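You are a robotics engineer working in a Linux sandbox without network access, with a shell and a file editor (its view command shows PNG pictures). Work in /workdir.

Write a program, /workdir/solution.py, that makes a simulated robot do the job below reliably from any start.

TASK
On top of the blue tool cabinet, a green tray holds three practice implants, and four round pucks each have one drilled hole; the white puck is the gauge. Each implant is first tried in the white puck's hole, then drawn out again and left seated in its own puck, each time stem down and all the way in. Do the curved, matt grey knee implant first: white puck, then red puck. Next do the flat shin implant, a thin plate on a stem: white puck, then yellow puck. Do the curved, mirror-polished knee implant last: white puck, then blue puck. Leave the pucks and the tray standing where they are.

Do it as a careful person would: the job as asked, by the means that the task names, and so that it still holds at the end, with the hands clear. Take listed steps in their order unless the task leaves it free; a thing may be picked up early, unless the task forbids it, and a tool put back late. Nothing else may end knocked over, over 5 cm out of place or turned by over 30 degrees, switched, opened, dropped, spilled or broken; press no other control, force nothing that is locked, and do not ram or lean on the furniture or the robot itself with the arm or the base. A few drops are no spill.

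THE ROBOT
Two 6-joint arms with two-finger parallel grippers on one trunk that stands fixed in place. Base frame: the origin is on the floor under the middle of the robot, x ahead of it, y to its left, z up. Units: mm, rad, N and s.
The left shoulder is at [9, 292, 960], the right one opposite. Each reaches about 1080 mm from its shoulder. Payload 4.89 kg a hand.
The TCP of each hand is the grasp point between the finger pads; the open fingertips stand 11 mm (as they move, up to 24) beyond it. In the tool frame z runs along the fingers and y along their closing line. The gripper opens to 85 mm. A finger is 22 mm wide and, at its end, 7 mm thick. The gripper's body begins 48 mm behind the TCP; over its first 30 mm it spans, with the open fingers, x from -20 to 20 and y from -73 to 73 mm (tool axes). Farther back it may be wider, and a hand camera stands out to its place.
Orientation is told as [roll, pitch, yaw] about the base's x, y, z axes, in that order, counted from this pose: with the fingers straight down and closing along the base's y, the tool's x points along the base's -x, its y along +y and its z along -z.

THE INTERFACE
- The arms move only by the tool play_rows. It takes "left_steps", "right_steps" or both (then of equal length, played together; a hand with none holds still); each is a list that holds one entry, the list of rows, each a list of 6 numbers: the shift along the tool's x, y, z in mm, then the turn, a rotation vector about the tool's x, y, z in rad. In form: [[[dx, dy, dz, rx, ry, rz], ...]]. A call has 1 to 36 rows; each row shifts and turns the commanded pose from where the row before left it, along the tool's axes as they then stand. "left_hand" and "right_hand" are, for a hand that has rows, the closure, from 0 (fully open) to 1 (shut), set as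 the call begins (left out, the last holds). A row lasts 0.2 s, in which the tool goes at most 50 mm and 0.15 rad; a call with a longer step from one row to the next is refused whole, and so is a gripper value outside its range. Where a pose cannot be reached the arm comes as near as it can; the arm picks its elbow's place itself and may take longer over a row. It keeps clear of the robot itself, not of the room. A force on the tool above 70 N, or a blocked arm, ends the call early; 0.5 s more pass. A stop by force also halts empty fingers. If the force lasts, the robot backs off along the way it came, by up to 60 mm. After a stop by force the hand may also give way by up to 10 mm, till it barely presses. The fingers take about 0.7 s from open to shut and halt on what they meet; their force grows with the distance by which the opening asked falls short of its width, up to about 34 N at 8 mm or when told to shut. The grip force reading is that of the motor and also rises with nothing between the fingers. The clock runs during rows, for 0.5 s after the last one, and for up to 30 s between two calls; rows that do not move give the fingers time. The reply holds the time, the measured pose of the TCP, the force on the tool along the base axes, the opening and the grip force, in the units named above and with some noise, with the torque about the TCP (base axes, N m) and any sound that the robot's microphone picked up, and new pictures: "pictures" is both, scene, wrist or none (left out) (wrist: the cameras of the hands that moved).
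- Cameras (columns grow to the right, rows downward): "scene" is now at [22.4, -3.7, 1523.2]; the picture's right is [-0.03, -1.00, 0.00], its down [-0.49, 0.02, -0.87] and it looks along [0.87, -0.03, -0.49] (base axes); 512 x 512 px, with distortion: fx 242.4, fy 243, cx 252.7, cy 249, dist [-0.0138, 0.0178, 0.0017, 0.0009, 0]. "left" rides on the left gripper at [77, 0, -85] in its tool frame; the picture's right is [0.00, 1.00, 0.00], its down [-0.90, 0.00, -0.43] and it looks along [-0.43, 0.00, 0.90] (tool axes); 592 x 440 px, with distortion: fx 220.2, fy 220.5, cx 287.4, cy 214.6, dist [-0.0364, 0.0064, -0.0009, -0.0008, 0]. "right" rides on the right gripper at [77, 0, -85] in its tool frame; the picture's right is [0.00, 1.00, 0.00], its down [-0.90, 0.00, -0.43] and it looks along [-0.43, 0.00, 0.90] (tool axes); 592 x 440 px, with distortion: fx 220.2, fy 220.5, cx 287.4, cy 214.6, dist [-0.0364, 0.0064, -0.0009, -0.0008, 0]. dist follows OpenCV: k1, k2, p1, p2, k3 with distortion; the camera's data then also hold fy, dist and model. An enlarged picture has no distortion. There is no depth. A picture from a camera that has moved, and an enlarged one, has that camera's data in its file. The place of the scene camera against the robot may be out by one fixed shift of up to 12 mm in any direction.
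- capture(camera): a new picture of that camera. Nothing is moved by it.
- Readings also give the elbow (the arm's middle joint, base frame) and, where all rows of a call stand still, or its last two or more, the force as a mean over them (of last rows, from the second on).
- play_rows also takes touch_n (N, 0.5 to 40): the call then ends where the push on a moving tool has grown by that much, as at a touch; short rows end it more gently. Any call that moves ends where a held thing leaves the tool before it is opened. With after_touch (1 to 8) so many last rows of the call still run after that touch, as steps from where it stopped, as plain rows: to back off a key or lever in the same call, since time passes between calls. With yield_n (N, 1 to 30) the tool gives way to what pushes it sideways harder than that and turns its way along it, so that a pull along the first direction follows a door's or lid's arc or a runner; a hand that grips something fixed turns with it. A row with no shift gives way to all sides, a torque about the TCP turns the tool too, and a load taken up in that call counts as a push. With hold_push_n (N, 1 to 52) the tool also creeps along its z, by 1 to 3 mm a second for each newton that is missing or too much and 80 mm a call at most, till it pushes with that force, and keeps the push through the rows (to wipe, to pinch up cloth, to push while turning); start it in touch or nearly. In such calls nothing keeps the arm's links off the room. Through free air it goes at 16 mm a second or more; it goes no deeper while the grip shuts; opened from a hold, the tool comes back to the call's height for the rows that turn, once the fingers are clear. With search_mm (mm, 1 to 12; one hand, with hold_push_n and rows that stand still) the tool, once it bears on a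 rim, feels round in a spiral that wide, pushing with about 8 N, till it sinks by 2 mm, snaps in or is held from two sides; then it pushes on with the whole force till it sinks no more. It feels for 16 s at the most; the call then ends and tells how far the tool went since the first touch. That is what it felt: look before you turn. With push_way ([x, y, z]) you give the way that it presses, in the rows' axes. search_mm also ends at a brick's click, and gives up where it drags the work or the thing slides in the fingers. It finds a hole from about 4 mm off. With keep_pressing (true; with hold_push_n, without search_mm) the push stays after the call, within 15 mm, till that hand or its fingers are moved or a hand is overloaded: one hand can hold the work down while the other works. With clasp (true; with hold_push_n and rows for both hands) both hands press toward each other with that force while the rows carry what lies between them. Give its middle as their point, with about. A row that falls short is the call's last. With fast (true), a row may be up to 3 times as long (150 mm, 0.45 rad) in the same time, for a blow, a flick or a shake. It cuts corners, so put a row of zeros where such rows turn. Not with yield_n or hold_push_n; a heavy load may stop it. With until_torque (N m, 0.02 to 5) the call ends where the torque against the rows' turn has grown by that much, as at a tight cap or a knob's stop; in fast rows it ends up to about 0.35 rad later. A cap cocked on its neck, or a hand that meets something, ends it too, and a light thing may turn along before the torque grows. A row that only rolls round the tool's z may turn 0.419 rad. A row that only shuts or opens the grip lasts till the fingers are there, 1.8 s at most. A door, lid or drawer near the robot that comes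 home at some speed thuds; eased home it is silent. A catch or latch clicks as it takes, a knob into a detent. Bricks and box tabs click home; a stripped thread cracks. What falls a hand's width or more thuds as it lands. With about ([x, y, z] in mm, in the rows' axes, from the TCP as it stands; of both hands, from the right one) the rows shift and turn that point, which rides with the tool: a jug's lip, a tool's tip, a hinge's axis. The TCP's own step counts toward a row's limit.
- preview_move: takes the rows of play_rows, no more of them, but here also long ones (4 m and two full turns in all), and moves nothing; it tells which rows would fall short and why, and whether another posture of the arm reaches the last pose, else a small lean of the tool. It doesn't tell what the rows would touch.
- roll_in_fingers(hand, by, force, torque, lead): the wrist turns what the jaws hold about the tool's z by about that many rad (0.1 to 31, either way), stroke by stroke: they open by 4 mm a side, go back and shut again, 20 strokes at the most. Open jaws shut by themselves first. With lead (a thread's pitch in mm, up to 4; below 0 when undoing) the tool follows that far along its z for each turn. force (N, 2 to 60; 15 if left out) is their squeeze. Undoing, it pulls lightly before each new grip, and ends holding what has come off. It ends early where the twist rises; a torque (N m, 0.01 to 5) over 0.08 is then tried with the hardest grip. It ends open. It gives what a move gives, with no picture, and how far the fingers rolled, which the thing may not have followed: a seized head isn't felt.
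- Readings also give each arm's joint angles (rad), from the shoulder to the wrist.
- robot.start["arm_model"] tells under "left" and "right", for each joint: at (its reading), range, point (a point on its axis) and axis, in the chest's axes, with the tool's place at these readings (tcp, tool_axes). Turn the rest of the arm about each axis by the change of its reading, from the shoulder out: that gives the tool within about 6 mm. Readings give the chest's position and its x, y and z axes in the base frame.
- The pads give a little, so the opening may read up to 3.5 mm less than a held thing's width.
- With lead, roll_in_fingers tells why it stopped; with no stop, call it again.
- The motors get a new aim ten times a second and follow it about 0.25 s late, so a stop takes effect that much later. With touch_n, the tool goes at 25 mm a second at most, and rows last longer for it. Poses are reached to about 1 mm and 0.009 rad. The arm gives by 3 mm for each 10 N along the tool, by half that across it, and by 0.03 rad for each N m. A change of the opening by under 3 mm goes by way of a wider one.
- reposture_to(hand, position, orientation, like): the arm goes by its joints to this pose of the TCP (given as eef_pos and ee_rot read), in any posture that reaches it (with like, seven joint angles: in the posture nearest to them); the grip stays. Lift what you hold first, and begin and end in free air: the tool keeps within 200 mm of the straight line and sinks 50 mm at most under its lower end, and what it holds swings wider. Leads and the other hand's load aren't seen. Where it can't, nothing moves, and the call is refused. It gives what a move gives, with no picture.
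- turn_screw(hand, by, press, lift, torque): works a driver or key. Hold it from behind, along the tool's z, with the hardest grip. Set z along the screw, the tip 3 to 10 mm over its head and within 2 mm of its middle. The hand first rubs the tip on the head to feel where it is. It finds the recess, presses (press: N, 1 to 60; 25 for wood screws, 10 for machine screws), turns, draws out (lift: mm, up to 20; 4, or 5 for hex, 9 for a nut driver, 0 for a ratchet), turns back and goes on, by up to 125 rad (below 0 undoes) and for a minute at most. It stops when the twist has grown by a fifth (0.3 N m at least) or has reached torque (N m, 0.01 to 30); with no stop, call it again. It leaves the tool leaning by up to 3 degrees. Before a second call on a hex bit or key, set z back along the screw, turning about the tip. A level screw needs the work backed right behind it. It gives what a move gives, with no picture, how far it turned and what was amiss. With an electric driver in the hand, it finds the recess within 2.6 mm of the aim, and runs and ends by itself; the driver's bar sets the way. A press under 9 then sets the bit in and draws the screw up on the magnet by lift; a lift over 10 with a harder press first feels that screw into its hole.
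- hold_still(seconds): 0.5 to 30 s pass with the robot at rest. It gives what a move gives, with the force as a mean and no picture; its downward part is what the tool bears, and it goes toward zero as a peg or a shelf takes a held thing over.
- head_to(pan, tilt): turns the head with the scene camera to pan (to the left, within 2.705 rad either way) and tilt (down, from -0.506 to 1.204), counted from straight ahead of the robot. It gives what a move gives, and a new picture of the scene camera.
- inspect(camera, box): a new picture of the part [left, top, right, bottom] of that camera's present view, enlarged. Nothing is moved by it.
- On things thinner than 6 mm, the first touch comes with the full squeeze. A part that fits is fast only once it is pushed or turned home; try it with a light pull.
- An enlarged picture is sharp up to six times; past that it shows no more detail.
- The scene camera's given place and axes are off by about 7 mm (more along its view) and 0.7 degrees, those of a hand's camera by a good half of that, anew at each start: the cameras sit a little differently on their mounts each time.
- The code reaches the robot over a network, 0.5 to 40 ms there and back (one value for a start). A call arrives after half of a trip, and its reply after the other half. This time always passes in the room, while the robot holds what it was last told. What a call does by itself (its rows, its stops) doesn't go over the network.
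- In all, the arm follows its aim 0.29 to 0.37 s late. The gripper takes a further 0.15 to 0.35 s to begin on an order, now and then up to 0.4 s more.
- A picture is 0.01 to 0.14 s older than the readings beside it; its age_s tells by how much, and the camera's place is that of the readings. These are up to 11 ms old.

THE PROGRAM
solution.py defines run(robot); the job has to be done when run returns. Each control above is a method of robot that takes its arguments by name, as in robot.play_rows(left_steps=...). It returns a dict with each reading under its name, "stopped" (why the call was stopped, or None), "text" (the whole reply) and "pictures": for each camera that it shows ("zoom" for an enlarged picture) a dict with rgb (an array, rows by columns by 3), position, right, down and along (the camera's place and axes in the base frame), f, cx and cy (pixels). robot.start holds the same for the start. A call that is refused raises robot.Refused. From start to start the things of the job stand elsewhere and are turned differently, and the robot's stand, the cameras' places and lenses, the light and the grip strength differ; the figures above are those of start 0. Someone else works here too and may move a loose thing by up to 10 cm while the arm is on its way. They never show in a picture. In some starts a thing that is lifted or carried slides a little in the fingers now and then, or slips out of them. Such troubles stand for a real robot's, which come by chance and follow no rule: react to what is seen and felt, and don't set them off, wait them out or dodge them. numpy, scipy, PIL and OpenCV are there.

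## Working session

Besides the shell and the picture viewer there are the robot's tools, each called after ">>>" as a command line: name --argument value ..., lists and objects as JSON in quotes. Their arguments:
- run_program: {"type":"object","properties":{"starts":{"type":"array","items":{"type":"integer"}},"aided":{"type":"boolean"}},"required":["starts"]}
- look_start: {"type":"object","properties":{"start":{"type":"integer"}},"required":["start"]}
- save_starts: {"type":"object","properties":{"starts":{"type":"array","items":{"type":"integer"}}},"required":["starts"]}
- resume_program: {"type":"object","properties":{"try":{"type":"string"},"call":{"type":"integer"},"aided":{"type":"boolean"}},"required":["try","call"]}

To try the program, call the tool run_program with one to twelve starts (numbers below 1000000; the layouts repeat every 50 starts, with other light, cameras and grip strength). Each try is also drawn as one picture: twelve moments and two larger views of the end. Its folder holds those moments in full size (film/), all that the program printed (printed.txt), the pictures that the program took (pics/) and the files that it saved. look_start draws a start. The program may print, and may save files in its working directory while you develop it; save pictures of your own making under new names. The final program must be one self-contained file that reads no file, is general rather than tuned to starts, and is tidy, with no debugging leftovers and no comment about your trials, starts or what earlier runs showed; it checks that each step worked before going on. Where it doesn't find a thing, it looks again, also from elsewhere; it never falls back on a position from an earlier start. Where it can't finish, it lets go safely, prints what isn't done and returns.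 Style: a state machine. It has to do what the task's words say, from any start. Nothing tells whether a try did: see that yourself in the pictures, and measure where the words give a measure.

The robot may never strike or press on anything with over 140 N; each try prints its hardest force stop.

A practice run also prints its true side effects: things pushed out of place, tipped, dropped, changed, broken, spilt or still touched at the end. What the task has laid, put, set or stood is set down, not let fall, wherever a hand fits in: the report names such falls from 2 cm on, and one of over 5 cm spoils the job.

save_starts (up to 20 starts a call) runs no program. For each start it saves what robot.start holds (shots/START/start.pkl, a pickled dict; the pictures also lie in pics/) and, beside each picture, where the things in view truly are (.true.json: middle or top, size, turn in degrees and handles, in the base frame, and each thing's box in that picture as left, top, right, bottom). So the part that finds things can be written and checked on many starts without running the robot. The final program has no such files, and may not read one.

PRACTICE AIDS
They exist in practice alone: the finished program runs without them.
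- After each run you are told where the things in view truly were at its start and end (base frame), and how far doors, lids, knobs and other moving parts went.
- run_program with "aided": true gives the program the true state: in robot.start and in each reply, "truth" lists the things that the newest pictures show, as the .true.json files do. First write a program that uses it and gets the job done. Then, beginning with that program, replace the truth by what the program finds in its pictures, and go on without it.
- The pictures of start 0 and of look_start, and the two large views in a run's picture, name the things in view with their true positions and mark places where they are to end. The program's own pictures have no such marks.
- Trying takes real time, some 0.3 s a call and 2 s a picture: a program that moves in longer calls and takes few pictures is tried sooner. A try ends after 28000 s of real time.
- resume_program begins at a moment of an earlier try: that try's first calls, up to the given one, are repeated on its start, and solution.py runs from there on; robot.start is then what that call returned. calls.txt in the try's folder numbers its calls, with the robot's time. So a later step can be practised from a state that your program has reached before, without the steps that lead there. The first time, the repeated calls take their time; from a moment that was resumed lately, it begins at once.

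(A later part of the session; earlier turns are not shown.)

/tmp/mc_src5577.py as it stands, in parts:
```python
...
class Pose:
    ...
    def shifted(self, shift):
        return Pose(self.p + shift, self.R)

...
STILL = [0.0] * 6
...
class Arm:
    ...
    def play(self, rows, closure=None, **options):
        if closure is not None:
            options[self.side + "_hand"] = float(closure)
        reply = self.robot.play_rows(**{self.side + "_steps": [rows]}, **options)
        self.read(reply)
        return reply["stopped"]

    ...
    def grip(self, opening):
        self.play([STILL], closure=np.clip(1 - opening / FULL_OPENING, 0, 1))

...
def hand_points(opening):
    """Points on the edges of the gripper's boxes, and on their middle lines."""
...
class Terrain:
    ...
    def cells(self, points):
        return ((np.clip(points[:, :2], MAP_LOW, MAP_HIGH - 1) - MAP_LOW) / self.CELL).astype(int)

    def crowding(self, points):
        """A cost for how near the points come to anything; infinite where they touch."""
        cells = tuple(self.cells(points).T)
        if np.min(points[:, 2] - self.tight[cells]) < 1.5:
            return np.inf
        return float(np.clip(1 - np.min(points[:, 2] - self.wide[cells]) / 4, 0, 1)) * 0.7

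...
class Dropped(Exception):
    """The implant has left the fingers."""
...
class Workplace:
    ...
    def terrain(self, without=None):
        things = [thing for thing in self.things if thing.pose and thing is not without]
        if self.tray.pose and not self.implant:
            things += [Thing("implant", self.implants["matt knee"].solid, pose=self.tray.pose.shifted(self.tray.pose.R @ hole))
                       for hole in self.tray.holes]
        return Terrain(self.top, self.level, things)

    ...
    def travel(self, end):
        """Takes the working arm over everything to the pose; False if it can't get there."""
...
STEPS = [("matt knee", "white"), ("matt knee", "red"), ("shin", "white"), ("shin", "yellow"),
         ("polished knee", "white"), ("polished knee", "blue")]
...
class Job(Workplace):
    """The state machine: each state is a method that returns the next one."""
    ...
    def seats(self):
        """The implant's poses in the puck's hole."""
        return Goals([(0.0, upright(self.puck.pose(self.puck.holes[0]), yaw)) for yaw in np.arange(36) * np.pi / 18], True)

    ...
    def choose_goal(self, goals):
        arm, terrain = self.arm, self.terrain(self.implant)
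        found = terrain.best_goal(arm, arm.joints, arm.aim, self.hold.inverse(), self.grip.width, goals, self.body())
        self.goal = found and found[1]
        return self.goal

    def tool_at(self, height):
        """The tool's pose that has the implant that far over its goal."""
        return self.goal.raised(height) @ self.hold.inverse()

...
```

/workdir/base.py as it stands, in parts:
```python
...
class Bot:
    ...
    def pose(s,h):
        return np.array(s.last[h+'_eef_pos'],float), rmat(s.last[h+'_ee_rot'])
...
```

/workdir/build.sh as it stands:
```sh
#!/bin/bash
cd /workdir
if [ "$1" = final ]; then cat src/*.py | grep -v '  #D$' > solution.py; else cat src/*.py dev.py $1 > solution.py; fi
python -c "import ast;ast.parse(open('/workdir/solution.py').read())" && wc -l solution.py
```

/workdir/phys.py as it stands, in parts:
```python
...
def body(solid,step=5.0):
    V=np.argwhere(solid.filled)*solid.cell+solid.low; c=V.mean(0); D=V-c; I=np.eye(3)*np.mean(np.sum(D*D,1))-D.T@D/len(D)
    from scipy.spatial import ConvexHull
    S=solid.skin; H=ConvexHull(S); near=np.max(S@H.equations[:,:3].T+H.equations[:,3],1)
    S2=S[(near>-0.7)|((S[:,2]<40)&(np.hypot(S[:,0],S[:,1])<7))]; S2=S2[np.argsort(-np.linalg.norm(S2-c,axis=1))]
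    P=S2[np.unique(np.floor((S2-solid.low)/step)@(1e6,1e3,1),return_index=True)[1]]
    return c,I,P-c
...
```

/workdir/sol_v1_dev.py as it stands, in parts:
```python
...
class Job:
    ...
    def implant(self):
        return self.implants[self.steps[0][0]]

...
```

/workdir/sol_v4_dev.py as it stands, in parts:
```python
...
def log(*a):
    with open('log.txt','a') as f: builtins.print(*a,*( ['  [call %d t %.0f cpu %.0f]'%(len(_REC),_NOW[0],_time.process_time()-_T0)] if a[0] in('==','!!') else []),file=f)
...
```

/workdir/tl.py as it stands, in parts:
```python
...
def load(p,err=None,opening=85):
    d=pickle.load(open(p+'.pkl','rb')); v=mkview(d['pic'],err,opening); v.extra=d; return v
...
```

```bash
cd /workdir && sed -n 60,120p mc.py; cat > lay.py <<'E'
import json,numpy as np,cv2
im=np.full((4*260,5*360,3),255,np.uint8)
for k,s in enumerate(range(20)):
    T={}
    for c in ('scene','left','right'):
        for t in json.load(open(f'/workdir/shots/{s}/pics/000_{c}.true.json'))['things']: T[t['name']]=t
    o=np.array([(k%5)*360+180,(k//5)*260+250])
    P=lambda p:tuple(int(v) for v in o+np.array([-p[1],-(p[0]-420)])*0.45)
    for c,col in (('white',(150,150,150)),('red',(0,0,255)),('yellow',(0,200,220)),('blue',(255,0,0))):
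        if c+' puck socket' in T: cv2.circle(im,P(T[c+' puck socket']['top']),21,col,-1)
    if 'socket tray' in T:
        c=np.array(T['socket tray']['centre']); cv2.rectangle(im,P(c+(-87,-130,0)),P(c+(87,130,0)),(0,160,0),2)
    for n in ('matt knee implant','flat shin implant','polished knee implant'):
        if n in T: cv2.circle(im,P(T[n]['centre']),12,(0,0,0),1); cv2.putText(im,n[0],P(T[n]['centre']),0,.4,(0,0,0))
    cv2.putText(im,str(s),tuple(int(v) for v in o+(-170,-230)),0,.6,(0,0,0))
    cv2.rectangle(im,P((478,-340)),P((934,340)),(200,200,200),1)
cv2.imwrite('pics/lay.png',im)
E
python lay.py
```

```text
        for n,k in (('matt knee','matt knee implant'),('shin','flat shin implant'),('polished knee','polished knee implant')):
            job.implants[n].pose=upright(T[k]['centre']).at_height(968); job.implants[n].holder=job.tray
    except KeyError: return None
    tops=[ColourMap(mkview(st['pictures'][c],Pose()),960).cabinet() for c in ('left','right')]; job.top=np.mean([t for t in tops if t is not None],0)
    for a in job.arms:
        a.pose=a.aim=a.chain.forward(a.joints)[0]; rb.put(a.side,a.pose,a.joints)
    for a in job.arms: job.use(a)
    job.park(); return job
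def drive(job,state,until):
    trace=[]
    while state and len(job.steps)>until and state!=job.finish:
        name=state.__name__
        try:
            state=state()
            if name=='plan' and state==job.approach: trace.append('%s%s%g'%(job.arm.side[0],'' if job.straight_in else '-lay',job.grip.width))
            if name=='carry' and state==job.lay_down: trace.append('carry>lay')
        except Hindered as e:
            trace.append('!'+name+':'+str(e)[:22])
            if sum(t[0]=='!' for t in trace)>3 or name=='plan': break
            state=job.after_trouble(state)
        if len(trace)>9: break
    return trace
def case(seed,which=None):
    rng=np.random.default_rng(seed); job=None
    while not job: start=int(rng.integers(30)); job=setup(start)
    job.rng=rng; leg=int(rng.integers(6)) if which is None else 2*which+int(rng.integers(2))
    for n,c in STEPS[:leg]: i=job.implants[n]; i.holder=job.pucks[c]; i.pose=upright(i.holder.pose(PUCK_HOLES[0]),rng.uniform(-1,1))
    job.steps=list(STEPS[leg:]); imp=job.implant=job.implants[STEPS[leg][0]]; a=imp.pose.p; b=job.pucks[STEPS[leg][1]].pose.p
    at=a+(b-a)*np.clip(rng.uniform(-.3,1.3),0,1)+rng.normal(0,[25,70][rng.integers(2)],3); at[:2]=np.clip(at[:2],job.top[0]+45,job.top[1]-45)
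    R=Rotation.random(random_state=seed).as_matrix(); imp.holder=None
    imp.pose=settle(job,imp,Pose(at-R@imp.solid.centre,R),rng,int(rng.choice([500,1500]))); return job,start,leg
if __name__=='__main__':
    import builtins; out=builtins.print; print=lambda *a:None
    if sys.argv[1]=='nominal':
        for s in range(30):
            job=setup(s)
            if job: t=time.time(); tr=drive(job,job.plan,0); job.park(); out(s,len(job.steps),tr,job.robot.short,job.robot.rep,round(time.time()-t),flush=True)
    else:
      for seed in range(int(sys.argv[1]),int(sys.argv[1])+int(sys.argv[2])):
        job,start,leg=case(seed,int(sys.argv[3]) if len(sys.argv)>3 else None); imp=job.implant; m,ax,y=imp.middle,imp.pose.R[:,2],imp.pose.R[:,1]; t=time.time()
        job.use_nearest(m); job.view_from(m,230,.7,1.1); tr=drive(job,job.plan,5-leg)
        out(seed,'OK ' if len(job.steps)<=5-leg else 'BAD','s%d'%start,imp.name[:4],leg,m.round(),'az %.2f yz %.2f'%(ax[2],y[2]),' '.join(tr),'short',job.robot.short,job.robot.rep,'%.0fs'%(time.time()-t),flush=True)
```

View /workdir/pics/lay.png

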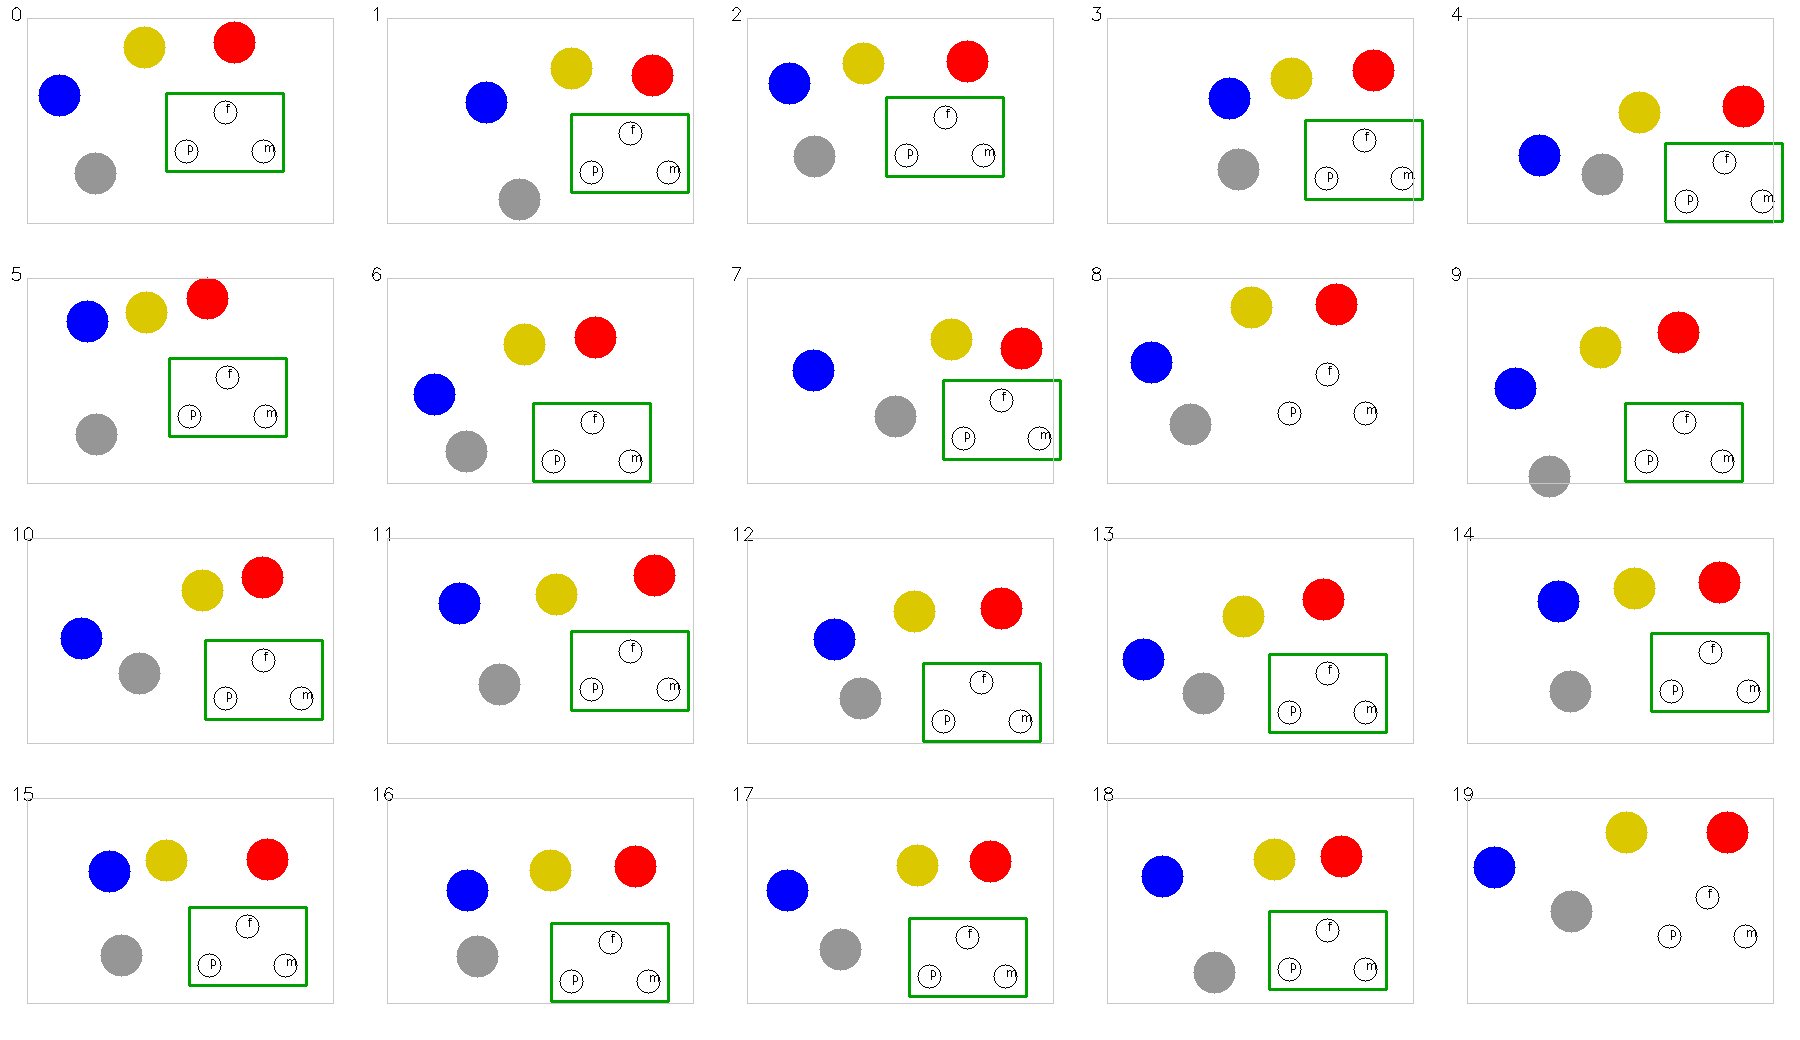

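```bash
cd /workdir && cat > e11.py <<'E'
# fall-distance test: lets the knees fall over the open mat from different heights (dev only)
_rng=np.random.default_rng(); _carry=Job.carry; _search=Job.search
STEPS[:]=[("matt knee","white"),("matt knee","red")]*2+[("polished knee","white"),("polished knee","blue")]*2
PATIENCE=60; _S=dict(n=0,off=int(_rng.integers(3)),at=None); HEIGHTS=(110,60,30)
def carry(self):
    if _S['n']>=9: self.steps.clear(); return self.finish
    if self.grip.width==60 and self.choose_goal(self.seats()):
        T=self.terrain(self.implant); room=cv2.distanceTransform(np.uint8(T.tight<self.level+2),cv2.DIST_L2,5)*2
        w=self.pucks['white'].pose.p
        for _ in range(3000):
            p=np.r_[w[:2]+_rng.uniform(-200,200,2),0]
            if room[tuple(T.cells(p[None])[0])]>22 and p[0]>self.top[0][0]+120 and p[0]<self.top[0][0]+270 and p[1]<self.top[1][1]-130:
                h=HEIGHTS[(_S['n']+_S['off'])%3]; end=self.tool_at(0).shifted(np.r_[p[:2],self.level+h]-self.goal.p)
                if T.crowding(end(self.body()))==0 and T.crowding(end(hand_points(85)))==0 and self.travel(end):
                    _S['n']+=1; _S['at']=(h,self.implant.pose.p.copy(),self.implant.pose.R.copy(),self.implant.name)
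                    self.arm.grip(85); self.arm.play([STILL]*8); self.hold=None
                    raise Dropped('test drop')
    return _carry(self)
def search(self):
    at,_S['at']=_S['at'],None; self.setbacks=min(self.setbacks,20)
    try: nxt=_search(self)
    except Hindered:
        if at: log('   FALL',at[0],at[3][:4],'from',at[1].round(),'LOST')
        self.steps=[s for s in self.steps if s[0]!=self.implant.name]; self.setbacks=0
        return self.plan
    if at:
        d=self.implant.middle-at[1]; log('   FALL',at[0],at[3][:4],'from',at[1].round(),'d %d'%np.linalg.norm(d[:2]),d[:2].round(),'own',(at[2].T@d)[:2].round(),'az %.2f yz %.2f'%(self.implant.pose.R[2,2],self.implant.pose.R[2,1]))
    return nxt
Job.carry=carry; Job.search=search
E
./build.sh e11.py
```

```text
1733 solution.py
```

>>> run_program --starts '[100,102,105,108,113,119]'

```text
start 100: the program ran to its end; ended at 710 s after 313 calls; force stops 0; side effects: polished on the floor; picture: runs/019_start100/film.png
truly, at the start (base frame, mm): matt knee implant middle [639.0, -185.0, 1007.0], turned 90.0 degrees; white puck socket top [589.0, 188.0, 980.0], turned -174.0 degrees; red puck socket top [881.0, -120.0, 980.0], turned 90.0 degrees; flat shin implant middle [725.0, -100.0, 994.0], turned 90.0 degrees; yellow puck socket top [871.0, 80.0, 980.0], turned 90.0 degrees; polished knee implant middle [639.0, -15.0, 1007.0], turned 90.0 degrees; blue puck socket top [764.0, 267.0, 980.0], turned -153.0 degrees; socket tray middle [681.0, -100.0, 977.0], turned 90.0 degrees; carrier puck middle [589.0, 188.0, 983.0], turned -174.0 degrees; top tool cabinet drawer middle [610.0, 50.0, 863.0], slid to 0.0 (shut 0.0, open 375.0)
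truly, at the end (base frame, mm): matt knee implant middle [880.0, -120.0, 1019.0], turned 20.0 degrees; white puck socket top [587.0, 202.0, 980.0], turned -173.0 degrees; red puck socket top [880.0, -120.0, 980.0], turned 90.0 degrees; flat shin implant middle [725.0, -100.0, 994.0], turned 90.0 degrees; yellow puck socket top [871.0, 80.0, 980.0], turned 90.0 degrees; polished knee implant middle [344.0, 171.0, 38.0], turned -1.0 degrees; blue puck socket top [767.0, 269.0, 980.0], turned -153.0 degrees; big spanner middle [480.0, -540.0, 885.0], turned -178.0 degrees
truly, parts that move: top tool cabinet drawer slides from 0 (shut) to 375 (open) mm: 0 at the start, 0 to 0 on the way, -0 at the end; second tool cabinet drawer slides from 0 (shut) to 375 (open) mm: 0 at the start, 0 to 0 on the way, 0 at the end; third tool cabinet drawer slides from 0 (shut) to 375 (open) mm: 0 at the start, 0 to 0 on the way, 0 at the end; socket switch turns from -7 (shut) to 7 (open) degrees: -7 at the start, -7 to -7 on the way, -7 at the end; second socket switch turns from -7 (shut) to 7 (open) degrees: 7 at the start, 7 to 7 on the way, 7 at the end
carry: test drop
carry: test drop
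The matt knee is seated in the white puck.
The matt knee is seated in the red puck.
The matt knee is seated in the white puck.
The matt knee is seated in the red puck.
carry: test drop

start 102: the program ran to its end; ended at 554 s after 203 calls; force stops 0; side effects: casting on the floor; casting is still touched; picture: runs/019_start102/film.png
truly, at the start (base frame, mm): matt knee implant middle [629.0, -185.0, 1007.0], turned 90.0 degrees; white puck socket top [628.0, 191.0, 980.0], turned -9.0 degrees; red puck socket top [838.0, -149.0, 980.0], turned -21.0 degrees; flat shin implant middle [715.0, -100.0, 994.0], turned 90.0 degrees; yellow puck socket top [834.0, 82.0, 980.0], turned -6.0 degrees; polished knee implant middle [629.0, -15.0, 1007.0], turned 90.0 degrees; blue puck socket top [790.0, 245.0, 980.0], turned 127.0 degrees; carrier puck middle [628.0, 191.0, 983.0], turned -9.0 degrees; socket tray middle [671.0, -100.0, 977.0], turned 90.0 degrees; top tool cabinet drawer middle [610.0, 50.0, 863.0], slid to 0.0 (shut 0.0, open 375.0)
truly, at the end (base frame, mm): white puck socket top [628.0, 191.0, 980.0], turned -9.0 degrees; red puck socket top [838.0, -149.0, 980.0], turned -21.0 degrees; flat shin implant middle [715.0, -109.0, 994.0], turned 89.0 degrees; yellow puck socket top [838.0, 72.0, 980.0], turned -7.0 degrees; polished knee implant middle [749.0, 73.0, 990.0], turned 103.0 degrees; blue puck socket top [794.0, 255.0, 980.0], turned 129.0 degrees; carrier puck middle [838.0, 72.0, 983.0], turned -7.0 degrees; socket tray middle [671.0, -108.0, 977.0], turned 87.0 degrees; carrier puck middle [628.0, 191.0, 983.0], turned -9.0 degrees; carrier puck middle [838.0, -149.0, 983.0], turned -21.0 degrees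; top tool cabinet drawer middle [610.0, 50.0, 863.0], slid to -0.0 (shut 0.0, open 375.0); carrier puck middle [794.0, 255.0, 983.0], turned 129.0 degrees; second tool cabinet drawer middle [610.0, 50.0, 755.0], slid to 0.0 (shut 0.0, open 375.0); big spanner middle [480.0, -540.0, 885.0], turned -178.0 degrees
truly, parts that move: top tool cabinet drawer slides from 0 (shut) to 375 (open) mm: 0 at the start, 0 to 0 on the way, -0 at the end; second tool cabinet drawer slides from 0 (shut) to 375 (open) mm: 0 at the start, 0 to 0 on the way, 0 at the end; third tool cabinet drawer slides from 0 (shut) to 375 (open) mm: 0 at the start, 0 to 0 on the way, 0 at the end
carry: test drop
approach: the matt knee is not where it was
The matt knee is seated in the white puck.
carry: test drop
carry: test drop
CRASH

start 105: the program did not end by itself; ended at 14451 s after 4327 calls; force stops 0; side effects: puck white was pushed out of place; puck blue was pushed out of place; picture: runs/019_start105/film.png
truly, at the start (base frame, mm): matt knee implant middle [628.0, -191.0, 1007.0], turned 90.0 degrees; white puck socket top [587.0, 186.0, 980.0], turned 1.0 degrees; red puck socket top [890.0, -61.0, 980.0], turned -145.0 degrees; flat shin implant middle [714.0, -106.0, 994.0], turned 90.0 degrees; yellow puck socket top [860.0, 74.0, 980.0], turned 90.0 degrees; polished knee implant middle [628.0, -21.0, 1007.0], turned 90.0 degrees; blue puck socket top [840.0, 205.0, 980.0], turned -165.0 degrees; socket tray middle [670.0, -106.0, 977.0], turned 90.0 degrees; carrier puck middle [587.0, 186.0, 983.0], turned 1.0 degrees
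truly, at the end (base frame, mm): matt knee implant middle [892.0, -62.0, 1019.0], turned -30.0 degrees; white puck socket top [615.0, 229.0, 980.0], turned -2.0 degrees; red puck socket top [891.0, -62.0, 980.0], turned -145.0 degrees; flat shin implant middle [715.0, -113.0, 994.0], turned 91.0 degrees; yellow puck socket top [898.0, 66.0, 980.0], turned 92.0 degrees; polished knee implant middle [952.0, 289.0, 997.0], turned -8.0 degrees; blue puck socket top [815.0, 251.0, 980.0], turned -169.0 degrees; carrier puck middle [815.0, 251.0, 983.0], turned -169.0 degrees; carrier puck middle [898.0, 66.0, 983.0], turned 92.0 degrees; carrier puck middle [615.0, 229.0, 983.0], turned -2.0 degrees; carrier puck middle [891.0, -62.0, 983.0], turned -145.0 degrees; top tool cabinet drawer middle [660.0, 0.0, 863.0], slid to 0.0 (shut 0.0, open 375.0); socket tray middle [671.0, -115.0, 977.0], turned 91.0 degrees
truly, parts that move: top tool cabinet drawer slides from 0 (shut) to 375 (open) mm: 0 at the start, 0 to 0 on the way, 0 at the end; second tool cabinet drawer slides from 0 (shut) to 375 (open) mm: 0 at the start, 0 to 0 on the way, 0 at the end; third tool cabinet drawer slides from 0 (shut) to 375 (open) mm: 0 at the start, 0 to 0 on the way, 0 at the end; socket switch turns from -7 (shut) to 7 (open) degrees: -7 at the start, -7 to -7 on the way, -7 at the end; second socket switch turns from -7 (shut) to 7 (open) degrees: 7 at the start, 7 to 7 on the way, 7 at the end
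anded pose is now the measured one
grasp: stopped in row 12 (left hand): the arm was blocked (forearm on something outside); the commanded pose is now the measured one
grasp: stopped in row 12 (left hand): the arm was blocked (forearm on something outside); the commanded pose is now the measured one
grasp: stopped in row 13 (left hand): the arm was blocked (forearm on something outside); the commanded pose is now the measured one
grasp: stopped in row 14 (left hand): the arm was blocked (forearm on something outside); the commanded pose is now the measured one
grasp: stopped in row 11 (left hand): the arm was blocked (forearm on something outside); the commanded pose is now the measured one
grasp: stopped in row 12 (left hand): the arm was blocked (forearm on something outside); the commanded pose is now the measured one
grasp: stopped in row 14 (left hand): the arm was blocked (forearm on something outside); the commanded pose is now the measured one
grasp: stopped in row 13 (left hand): the arm was blocked (forearm on something outside); the commanded pose is now the measured one
grasp: stopped in row 13 (left hand): the arm was blocked (forearm on something outside); the commanded pose is now the measured one
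grasp: stopped in row 14 (left hand): the arm was blocked (forearm on something outside); the commanded pose is now the measured one
grasp: stopped in row 11 (left hand): the arm was blocked (forearm on something outside); the commanded pose is now the measured one
grasp: stopped in row 14 (left hand): the arm was blocked (forearm on something outside); the commanded pose is now the measured one
grasp: stopped in row 13 (left hand): the arm was blocked (forearm on something outside); the commanded pose is now the measured one
grasp: stopped in row 12 (left hand): the arm was blocked (forearm on something outside); the commanded pose is now the measured one
grasp: stopped in row 13 (left hand): the arm was blocked (forearm on something outside); the commanded pose is now the measured one
grasp: stopped in row 13 (left hand): the arm was blocked (forearm on something outside); the commanded pose is now the measured one
grasp: stopped in row 12 (left hand): the arm was blocked; the commanded pose is now the measured one
grasp: stopped in row 13 (left hand): the arm was blocked; the commanded pose is now the measured one
grasp: stopped in row 12 (left hand): the arm was blocked (forearm on something outside); the commanded pose is now the measured one

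start 108: the program ran to its end; ended at 648 s after 225 calls; force stops 0; side effects: polished on the floor; casting on the floor; picture: runs/019_start108/film.png
truly, at the start (base frame, mm): matt knee implant middle [635.0, -235.0, 1007.0], turned 90.0 degrees; white puck socket top [611.0, 154.0, 980.0], turned -141.0 degrees; red puck socket top [877.0, -170.0, 980.0], turned 90.0 degrees; flat shin implant middle [721.0, -150.0, 994.0], turned 90.0 degrees; yellow puck socket top [870.0, 19.0, 980.0], turned -86.0 degrees; polished knee implant middle [635.0, -65.0, 1007.0], turned 90.0 degrees; blue puck socket top [747.0, 241.0, 980.0], turned -97.0 degrees; carrier puck middle [611.0, 154.0, 983.0], turned -141.0 degrees; socket tray middle [677.0, -150.0, 977.0], turned 90.0 degrees; carrier puck middle [747.0, 241.0, 983.0], turned -97.0 degrees; top tool cabinet drawer middle [610.0, 0.0, 863.0], slid to 0.0 (shut 0.0, open 375.0)
truly, at the end (base frame, mm): white puck socket top [611.0, 156.0, 980.0], turned -141.0 degrees; red puck socket top [877.0, -170.0, 980.0], turned 90.0 degrees; flat shin implant middle [721.0, -150.0, 994.0], turned 90.0 degrees; yellow puck socket top [870.0, 19.0, 980.0], turned -86.0 degrees; polished knee implant middle [281.0, -66.0, 30.0], turned 46.0 degrees; blue puck socket top [747.0, 241.0, 980.0], turned -97.0 degrees; carrier puck middle [611.0, 156.0, 983.0], turned -141.0 degrees; socket tray middle [677.0, -150.0, 977.0], turned 90.0 degrees; top tool cabinet drawer middle [610.0, 0.0, 863.0], slid to -0.0 (shut 0.0, open 375.0); carrier puck middle [747.0, 241.0, 983.0], turned -97.0 degrees; carrier puck middle [870.0, 19.0, 983.0], turned -86.0 degrees; second tool cabinet drawer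 middle [610.0, 0.0, 755.0], slid to 0.0 (shut 0.0, open 375.0); carrier puck middle [877.0, -170.0, 983.0], turned 90.0 degrees; big spanner middle [480.0, -590.0, 885.0], turned -178.0 degrees
truly, parts that move: top tool cabinet drawer slides from 0 (shut) to 375 (open) mm: 0 at the start, 0 to 0 on the way, -0 at the end; second tool cabinet drawer slides from 0 (shut) to 375 (open) mm: 0 at the start, 0 to 0 on the way, 0 at the end; socket switch turns from -7 (shut) to 7 (open) degrees: -7 at the start, -7 to -7 on the way, -7 at the end; third tool cabinet drawer slides from 0 (shut) to 375 (open) mm: 0 at the start, 0 to 0 on the way, 0 at the end; second socket switch turns from -7 (shut) to 7 (open) degrees: 7 at the start, 7 to 7 on the way, 7 at the end
calibrate: the white puck is not in sight
carry: test drop
The matt knee is seated in the white puck.
carry: test drop
carry: test drop
CRASH

start 113: the program did not end by itself; ended at 14792 s after 4523 calls; force stops 0; side effects: none; picture: runs/019_start113/film.png
truly, at the start (base frame, mm): matt knee implant middle [548.0, -235.0, 1007.0], turned 90.0 degrees; white puck socket top [591.0, 125.0, 980.0], turned -107.0 degrees; red puck socket top [798.0, -140.0, 980.0], turned 121.0 degrees; flat shin implant middle [634.0, -150.0, 994.0], turned 90.0 degrees; yellow puck socket top [762.0, 37.0, 980.0], turned -44.0 degrees; polished knee implant middle [548.0, -65.0, 1007.0], turned 90.0 degrees; blue puck socket top [665.0, 258.0, 980.0], turned -72.0 degrees; carrier puck middle [591.0, 125.0, 983.0], turned -107.0 degrees; socket tray middle [590.0, -150.0, 977.0], turned 90.0 degrees; carrier puck middle [665.0, 258.0, 983.0], turned -72.0 degrees; top tool cabinet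 drawer middle [610.0, 0.0, 863.0], slid to 0.0 (shut 0.0, open 375.0); carrier puck middle [762.0, 37.0, 983.0], turned -44.0 degrees; carrier puck middle [798.0, -140.0, 983.0], turned 121.0 degrees
truly, at the end (base frame, mm): matt knee implant middle [703.0, 135.0, 990.0], turned 22.0 degrees; white puck socket top [574.0, 129.0, 980.0], turned -107.0 degrees; red puck socket top [798.0, -140.0, 980.0], turned 121.0 degrees; flat shin implant middle [634.0, -150.0, 994.0], turned 90.0 degrees; yellow puck socket top [770.0, 21.0, 980.0], turned -55.0 degrees; polished knee implant middle [548.0, -65.0, 1007.0], turned 90.0 degrees; blue puck socket top [665.0, 258.0, 980.0], turned -72.0 degrees; carrier puck middle [574.0, 129.0, 983.0], turned -107.0 degrees; carrier puck middle [770.0, 21.0, 983.0], turned -55.0 degrees; carrier puck middle [665.0, 258.0, 983.0], turned -72.0 degrees; top tool cabinet drawer middle [610.0, 0.0, 863.0], slid to 0.0 (shut 0.0, open 375.0); socket tray middle [590.0, -150.0, 977.0], turned 90.0 degrees; carrier puck middle [798.0, -140.0, 983.0], turned 121.0 degrees; second tool cabinet drawer middle [610.0, 0.0, 755.0], slid to 0.0 (shut 0.0, open 375.0)
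truly, parts that move: top tool cabinet drawer slides from 0 (shut) to 375 (open) mm: 0 at the start, 0 to 0 on the way, 0 at the end; second tool cabinet drawer slides from 0 (shut) to 375 (open) mm: 0 at the start, 0 to 0 on the way, 0 at the end; third tool cabinet drawer slides from 0 (shut) to 375 (open) mm: 0 at the start, 0 to 0 on the way, 0 at the end; socket switch turns from -7 (shut) to 7 (open) degrees: -7 at the start, -7 to -7 on the way, -7 at the end; second socket switch turns from -7 (shut) to 7 (open) degrees: 7 at the start, 7 to 7 on the way, 7 at the end
short
approach: the arm fell short
approach: the arm fell short
approach: the arm fell short
approach: the arm fell short
approach: the arm fell short
approach: the arm fell short
approach: the arm fell short
approach: the arm fell short
approach: the arm fell short
approach: the arm fell short
approach: the arm fell short
approach: the arm fell short
approach: the arm fell short
approach: the arm fell short
approach: the arm fell short
approach: the arm fell short
approach: the arm fell short
approach: the arm fell short
approach: the arm fell short
approach: the arm fell short
approach: the arm fell short
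approach: the arm fell short
approach: the arm fell short
approach: the arm fell short
approach: the arm fell short
approach: the arm fell short
approach: the arm fell short
approach: the arm fell short
approach: the arm fell short
approach: the arm fell short
approach: the arm fell short
approach: the arm fell short
approach: the arm fell short
approach: the arm fell short
approach: the arm fell short
approach: the arm fell short
approach: the arm fell short
approach: the arm fell short
approach: the arm fell short
approach: the arm fell short
approach: the arm fell short
approach: the arm fell short
approach: the arm fell short
approach: the arm fell short
approach: the arm fell short
approach: the arm fell short
approach: the arm fell short
approach: the arm fell short
approach: the arm fell short
approach: the arm fell short
approach: the arm fell short
approach: the arm fell short
approach: the arm fell short
approach: the arm fell short
approach: the arm fell short
approach: the arm fell short
approach: the arm fell short
approach: the arm fell short
approach: the arm fell short
approach: the arm fell short
approach: the arm fell short
approach: the arm fell short
approach: the arm fell short
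approach: the arm fell short
approach: the arm fell short
approach: the arm fell short
approach: the arm fell short
approach: the arm fell short
approach: the arm fell short
approach: the arm fell short
approach: the arm fell short
approach: the arm fell short
approach: the arm fell short
approach: the arm fell short
approach: the arm fell short
approach: the arm fell short
approach: the arm fell short
approach: the arm fell short
approach: the arm fell short
approach: the arm fell short
approach: the arm fell short
approach: the arm fell short
approach: the arm fell short
approach: the arm fell short
approach: the arm fell short
approach: the arm fell short

start 119: the program ran to its end; ended at 1029 s after 439 calls; force stops 0; side effects: none; picture: runs/019_start119/film.png
truly, at the start (base frame, mm): matt knee implant middle [628.0, -279.0, 1007.0], turned 90.0 degrees; white puck socket top [684.0, 108.0, 980.0], turned -115.0 degrees; red puck socket top [858.0, -238.0, 980.0], turned 98.0 degrees; flat shin implant middle [714.0, -194.0, 994.0], turned 90.0 degrees; yellow puck socket top [860.0, -14.0, 980.0], turned 90.0 degrees; polished knee implant middle [628.0, -109.0, 1007.0], turned 90.0 degrees; blue puck socket top [782.0, 278.0, 980.0], turned 49.0 degrees; socket tray middle [670.0, -194.0, 977.0], turned 90.0 degrees; carrier puck middle [684.0, 108.0, 983.0], turned -115.0 degrees
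truly, at the end (base frame, mm): matt knee implant middle [859.0, -238.0, 1019.0], turned -160.0 degrees; white puck socket top [688.0, 105.0, 980.0], turned -115.0 degrees; red puck socket top [859.0, -238.0, 980.0], turned 98.0 degrees; flat shin implant middle [714.0, -196.0, 994.0], turned 90.0 degrees; yellow puck socket top [865.0, -14.0, 980.0], turned 88.0 degrees; polished knee implant middle [781.0, 280.0, 1019.0], turned -170.0 degrees; blue puck socket top [782.0, 279.0, 980.0], turned 49.0 degrees
truly, parts that move: top tool cabinet drawer slides from 0 (shut) to 375 (open) mm: 0 at the start, 0 to 0 on the way, 0 at the end; second tool cabinet drawer slides from 0 (shut) to 375 (open) mm: 0 at the start, 0 to 0 on the way, 0 at the end; third tool cabinet drawer slides from 0 (shut) to 375 (open) mm: 0 at the start, 0 to 0 on the way, 0 at the end; socket switch turns from -7 (shut) to 7 (open) degrees: -7 at the start, -7 to -7 on the way, -7 at the end; second socket switch turns from -7 (shut) to 7 (open) degrees: 7 at the start, 7 to 7 on the way, 7 at the end
carry: test drop
The matt knee is seated in the white puck.
The matt knee is seated in the red puck.
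The matt knee is seated in the white puck.
The matt knee is seated in the red puck.
approach: the polished knee is not where it was
carry: test drop
The polished knee is seated in the white puck.
carry: test drop
The polished knee is seated in the blue puck.
The polished knee is seated in the white puck.
carry: test drop
The polished knee is seated in the blue puck.
```

```bash
cd /workdir; grep -H FALL runs/019_*/log.txt | cut -c10-18,27-; for s in 102 108; do grep -A30 CRASH runs/019_start$s/log.txt | tail -12; done; du -sh runs/019_*
```

```text
start100/   FALL 60 matt from [ 705.   81. 1021.] d 23 [ -1. -23.] own [-15. -17.] az 0.92 yz 0.22
start100/   FALL 30 matt from [707. 215. 989.] d 35 [-15.  32.] own [14. 32.] az -0.85 yz 0.00
start100/   FALL 110 poli from [ 662.  117. 1070.] LOST
start102/   FALL 30 matt from [662.  96. 989.] d 143 [136.  46.] own [141. -29.] az -0.95 yz -0.00
start102/   FALL 110 matt from [ 665.  116. 1070.] LOST
start105/   FALL 30 matt from [767. 116. 988.] d 72 [62. 37.] own [73.  1.] az -0.95 yz -0.00
start105/   FALL 110 matt from [ 682.   85. 1070.] d 112 [-109.   30.] own [ 79. -81.] az -0.94 yz 0.00
start105/   FALL 60 matt from [ 740.  120. 1018.] d 77 [ 60. -49.] own [ 77. -12.] az -0.99 yz 0.00
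start105/   FALL 30 poli from [779. 186. 990.] d 143 [144.  -5.] own [142.  20.] az -0.86 yz -0.00
start105/   FALL 110 poli from [ 734.   87. 1071.] d 176 [-176.   11.] own [ 127. -123.] az -0.00 yz 1.00
start108/   FALL 30 matt from [658.  28. 992.] d 125 [95. 83.] own [123.  25.] az -0.94 yz 0.00
start108/   FALL 110 matt from [ 694.  119. 1070.] LOST
start113/   FALL 60 matt from [ 699.  118. 1023.] d 85 [ 73. -45.] own [ 41. -75.] az -0.00 yz 1.00
start113/   FALL 30 matt from [673.  18. 990.] d 147 [104. 105.] own [143.  39.] az -0.95 yz -0.00
start113/   FALL 110 matt from [ 696.  162. 1073.] d 163 [ -89. -137.] own [-163.  -20.] az -0.85 yz -0.00
start119/   FALL 110 matt from [ 657.  -26. 1071.] d 97 [97. 14.] own [ 90. -36.] az -0.85 yz 0.00
start119/   FALL 60 poli from [ 792.  -43. 1020.] d 139 [-131.   50.] own [-89. 108.] az -0.85 yz 0.00
start119/   FALL 30 poli from [656. 189. 988.] d 102 [-69. -76.] own [102.  -4.] az -0.85 yz 0.00
start119/   FALL 110 poli from [ 667.   32. 1070.] d 251 [-53. 245.] own [-169.  186.] az -0.85 yz -0.00
  File "solution.py", line 1651, in search
    if any(map(self.examine, self.suspects(view))):
       ~~~^^^^^^^^^^^^^^^^^^^^^^^^^^^^^^^^^^^^^^^^
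  File "solution.py", line 1300, in examine
    others = [other.middle for other in self.implants.values() if other is not implant]
              ^^^^^^^^^^^^
  File "solution.py", line 530, in middle
    return self.pose(self.solid.middle)
           ~~~~~~~~~^^^^^^^^^^^^^^^^^^^
TypeError: 'NoneType' object is not callable

== end   [call 203 t 554 cpu 229]
  File "solution.py", line 1653, in search
    if count == 1 and any(map(self.examine, (self.last_place, self.pucks["white"].middle + 25 * UP))):
                      ~~~^^^^^^^^^^^^^^^^^^^^^^^^^^^^^^^^^^^^^^^^^^^^^^^^^^^^^^^^^^^^^^^^^^^^^^^^^^^^
  File "solution.py", line 1300, in examine
    others = [other.middle for other in self.implants.values() if other is not implant]
              ^^^^^^^^^^^^
  File "solution.py", line 530, in middle
    return self.pose(self.solid.middle)
           ~~~~~~~~~^^^^^^^^^^^^^^^^^^^
TypeError: 'NoneType' object is not callable

== end   [call 225 t 648 cpu 284]
93M	runs/019_start100
80M	runs/019_start102
1.3G	runs/019_start105
90M	runs/019_start108
1.6G	runs/019_start113
127M	runs/019_start119
```

```bash
cd /workdir
n=$(grep -n 'fell short' runs/019_start113/log.txt | head -1 | cut -d: -f1); sed -n "$((n-22)),$((n+3))p" runs/019_start113/log.txt | cut -c1-220; grep -c 'fell short' runs/019_start113/log.txt; grep '^   plan' runs/019_start113/log.txt | tail -300 | cut -c1-75 | sort | uniq -c | sort -rn | head -5; cat rd.py
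```

```text
   steer [ 1.53 -1.22 -0.29]
   steer [ 0.63 -0.32 -0.49]
   gripped False 11.8 [-0.62 -0.07 -0.33]
== lift [('matt knee', 'white')] left   [call 204 t 523 cpu 183]
   lifted 11.8 [-0.8 -0.3 -3.4]
   held 0.7 tip in tool [-8.42  0.8  -2.5 ] moved [0.11 0.28 0.25] [-0.005  0.004  0.001] w 11.8 <114>
== lay_down [('matt knee', 'white')] left   [call 206 t 525 cpu 184]
   lay at [729.5 161.5 991.4] [-0.71 -0.71  0.  ] [0. 0. 1.]
   held 0.78 tip in tool [-9.53 -1.13 -2.77] moved [-1.11 -1.94 -0.28] [-0.001  0.004  0.005] w 11.8 <115>
   laid 959.8 [ 0.4  0.3 -1.8]
== search [('matt knee', 'white')] left   [call 211 t 543 cpu 185]
   refit tray [ 591.42 -150.32  960.69] 0.83 <116>
   refit white puck [573.69 128.78 961.96] 0.84 <117>
   refit yellow puck [769.48  22.1  961.69] 0.84 <118>
   refit blue puck [663.95 257.73 961.05] 0.81 <119>
   over <120>
   metal [682.    126.    991.508] 0.4212593
   refit white puck [574.39 129.04 960.53] 0.73 <121> <122> <123>
   examine [ 688.     129.    1000.508] [0.74] middle [703.3 135.4 989.5] axis [-0.71 -0.7   0.  ] y [ 0. -0.  1.] <124> <125> <126>
== plan [('matt knee', 'white')] left   [call 220 t 561 cpu 202]
   plan left direct [ 0.  14.6 50.2] [ 0.   -0.43 -0.9 ] 57 81 1.0 way [ 0.64  0.63 -0.44]
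== approach [('matt knee', 'white')] left   [call 220 t 561 cpu 203]
   stopped: the arm fell short [-0.9 -0.1  0. ]
!! approach the arm fell short   [call 222 t 581 cpu 203]
== search [('matt knee', 'white')] left   [call 222 t 581 cpu 203]
   refit tray [ 591.76 -149.96  960.62] 0.84 <127>
782
    300    plan left direct [ 0.  14.6 50.2] [ 0.   -0.43 -0.9 ] 57 81 1.0 way [ 0.
import sys,pickle,numpy as np
np.set_printoptions(precision=2,suppress=True,linewidth=200)
st,rec=pickle.load(open(sys.argv[1]+'/rec.pkl','rb'))
for i in range(int(sys.argv[2]),min(len(rec),int(sys.argv[3]))):
    n,k,r=rec[i]
    if isinstance(r,str): print(i,n,'REFUSED',r); continue
    print(i,n,{a:(len(b[0]) if 'steps' in a else b) for a,b in k.items()},r.get('time'),(r.get('stopped') or '')[:90])
    for s in ('left','right'):
        if s+'_steps' in k or k.get('hand')==s: print('    ',s,np.array(r[s+'_eef_pos']),np.array(r[s+'_ee_rot']),np.array(r[s+'_joint angles']),r[s+'_gripper_width'])
    if len(sys.argv)>4 and n=='play_rows': print(r['text'][:int(sys.argv[4])])
```

```bash
cd /workdir && n=$(grep -n 'blocked' runs/019_start105/log.txt | head -1 | cut -d: -f1); sed -n "$((n-14)),$((n+3))p" runs/019_start105/log.txt | cut -c1-220; grep '^   plan' runs/019_start105/log.txt | tail -300 | cut -c1-95 | sort | uniq -c | sort -rn | head -5; grep -v '^   \(refit\|over\|metal\|steer\)' runs/019_start105/log.txt | head -$n | grep '^!!\|FALL\|^   plan\|nudge' | head -50 | cut -c1-150
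```

```text
   refit yellow puck [858.84  72.99 960.28] 0.81 <40>
   refit blue puck [855.63 237.96 959.98] 0.74 <41>
   over <42>
   metal [799.    162.    990.093] 0.21181162
   refit yellow puck [859.31  74.09 960.43] 0.79 <43> <44> <45>
   refit blue puck [855.91 238.54 960.36] 0.79 <46> <47> <48>
   examine [820.    156.    978.093] [0.69] middle [829.4 153.7 998.8] axis [ 0.09  0.31 -0.95] y [-0.96  0.28 -0.  ] <49> <50> <51>
   FALL 30 matt from [767. 116. 988.] d 72 [62. 37.] own [73.  1.] az -0.95 yz -0.00
== plan [('matt knee', 'white')] left   [call 56 t 144 cpu 65]
   plan left lay down [1.4 5.2 9.9] [-0.22 -0.83  0.5 ] 12 36 1.0 way [ 0.91  0.13 -0.4 ]
== approach [('matt knee', 'white')] left   [call 56 t 144 cpu 91]
   resting 0.68 [ 825.83  141.62 1035.66] moved [ 0.03 -0.07  0.06] [0.005 0.003 0.001] <52>
== grasp [('matt knee', 'white')] left   [call 59 t 179 cpu 92]
   steer [  1.31   1.9  -12.02]
   stopped: stopped in row 2 (left hand): the arm was blocked (forearm on something outside); the commanded pose is now the measured one [0.8 0.4 0.1]
!! grasp stopped in row 2 (left hand): the arm was blocked (forearm on something outside); the commanded pose is now the measured one   [call 61 t 185 cpu 92]
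== search [('matt knee', 'white')] left   [call 61 t 185 cpu 92]
   refit tray [ 667.36 -106.16  960.71] 0.8 <53>
    276    plan left lay down [-10. -10.  14.] [ 0.71  0.71 -0.07] 12 24 1.9 way [ 0.79  0.53 -0.31]
     21    plan left lay down [-10. -10.  14.] [ 0.71  0.71 -0.07] 12 24 1.9 way [ 0.79  0.53 -0.3 ]
      1    plan right direct [15.8 40.9 68.7] [ 0.32 -0.76 -0.56] 10 28 2.7 way [ 0.76  0.32 -0.57]
      1    plan left lay down [-0.9 -3.3  7.9] [0.14 0.54 0.83] 12 36 1.0 way [ 0.51 -0.23 -0.83]
      1    plan left direct [ 0.  15.1 49.9] [ 0.   -0.78 -0.62] 57 81 1.0 way [-0.51  0.35 -0.78]
   plan right direct [ 0.6  0.  71.3] [ 0.43  0.   -0.9 ] 60 84 0.0 way [ 0.44 -0.   -0.9 ]
!! carry test drop   [call 46 t 121 cpu 44]
   FALL 30 matt from [767. 116. 988.] d 72 [62. 37.] own [73.  1.] az -0.95 yz -0.00
   plan left lay down [1.4 5.2 9.9] [-0.22 -0.83  0.5 ] 12 36 1.0 way [ 0.91  0.13 -0.4 ]
!! grasp stopped in row 2 (left hand): the arm was blocked (forearm on something outside); the commanded pose is now the measured one   [call 61 t 185
   plan left lay down [1.4 5.2 9.9] [-0.22 -0.83  0.5 ] 12 36 1.0 way [ 0.91  0.13 -0.4 ]
!! grasp stopped in row 2 (left hand): the arm was blocked (forearm on something outside); the commanded pose is now the measured one   [call 84 t 258
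   plan left lay down [-1.1  4.   8.4] [ 0.17 -0.65  0.74] 12 36 1.0 way [ 0.65 -0.11 -0.75]
   plan left lay down [-1.4 -5.2  9.9] [0.22 0.83 0.5 ] 12 36 1.0 way [-0.12 -0.83 -0.55]
```

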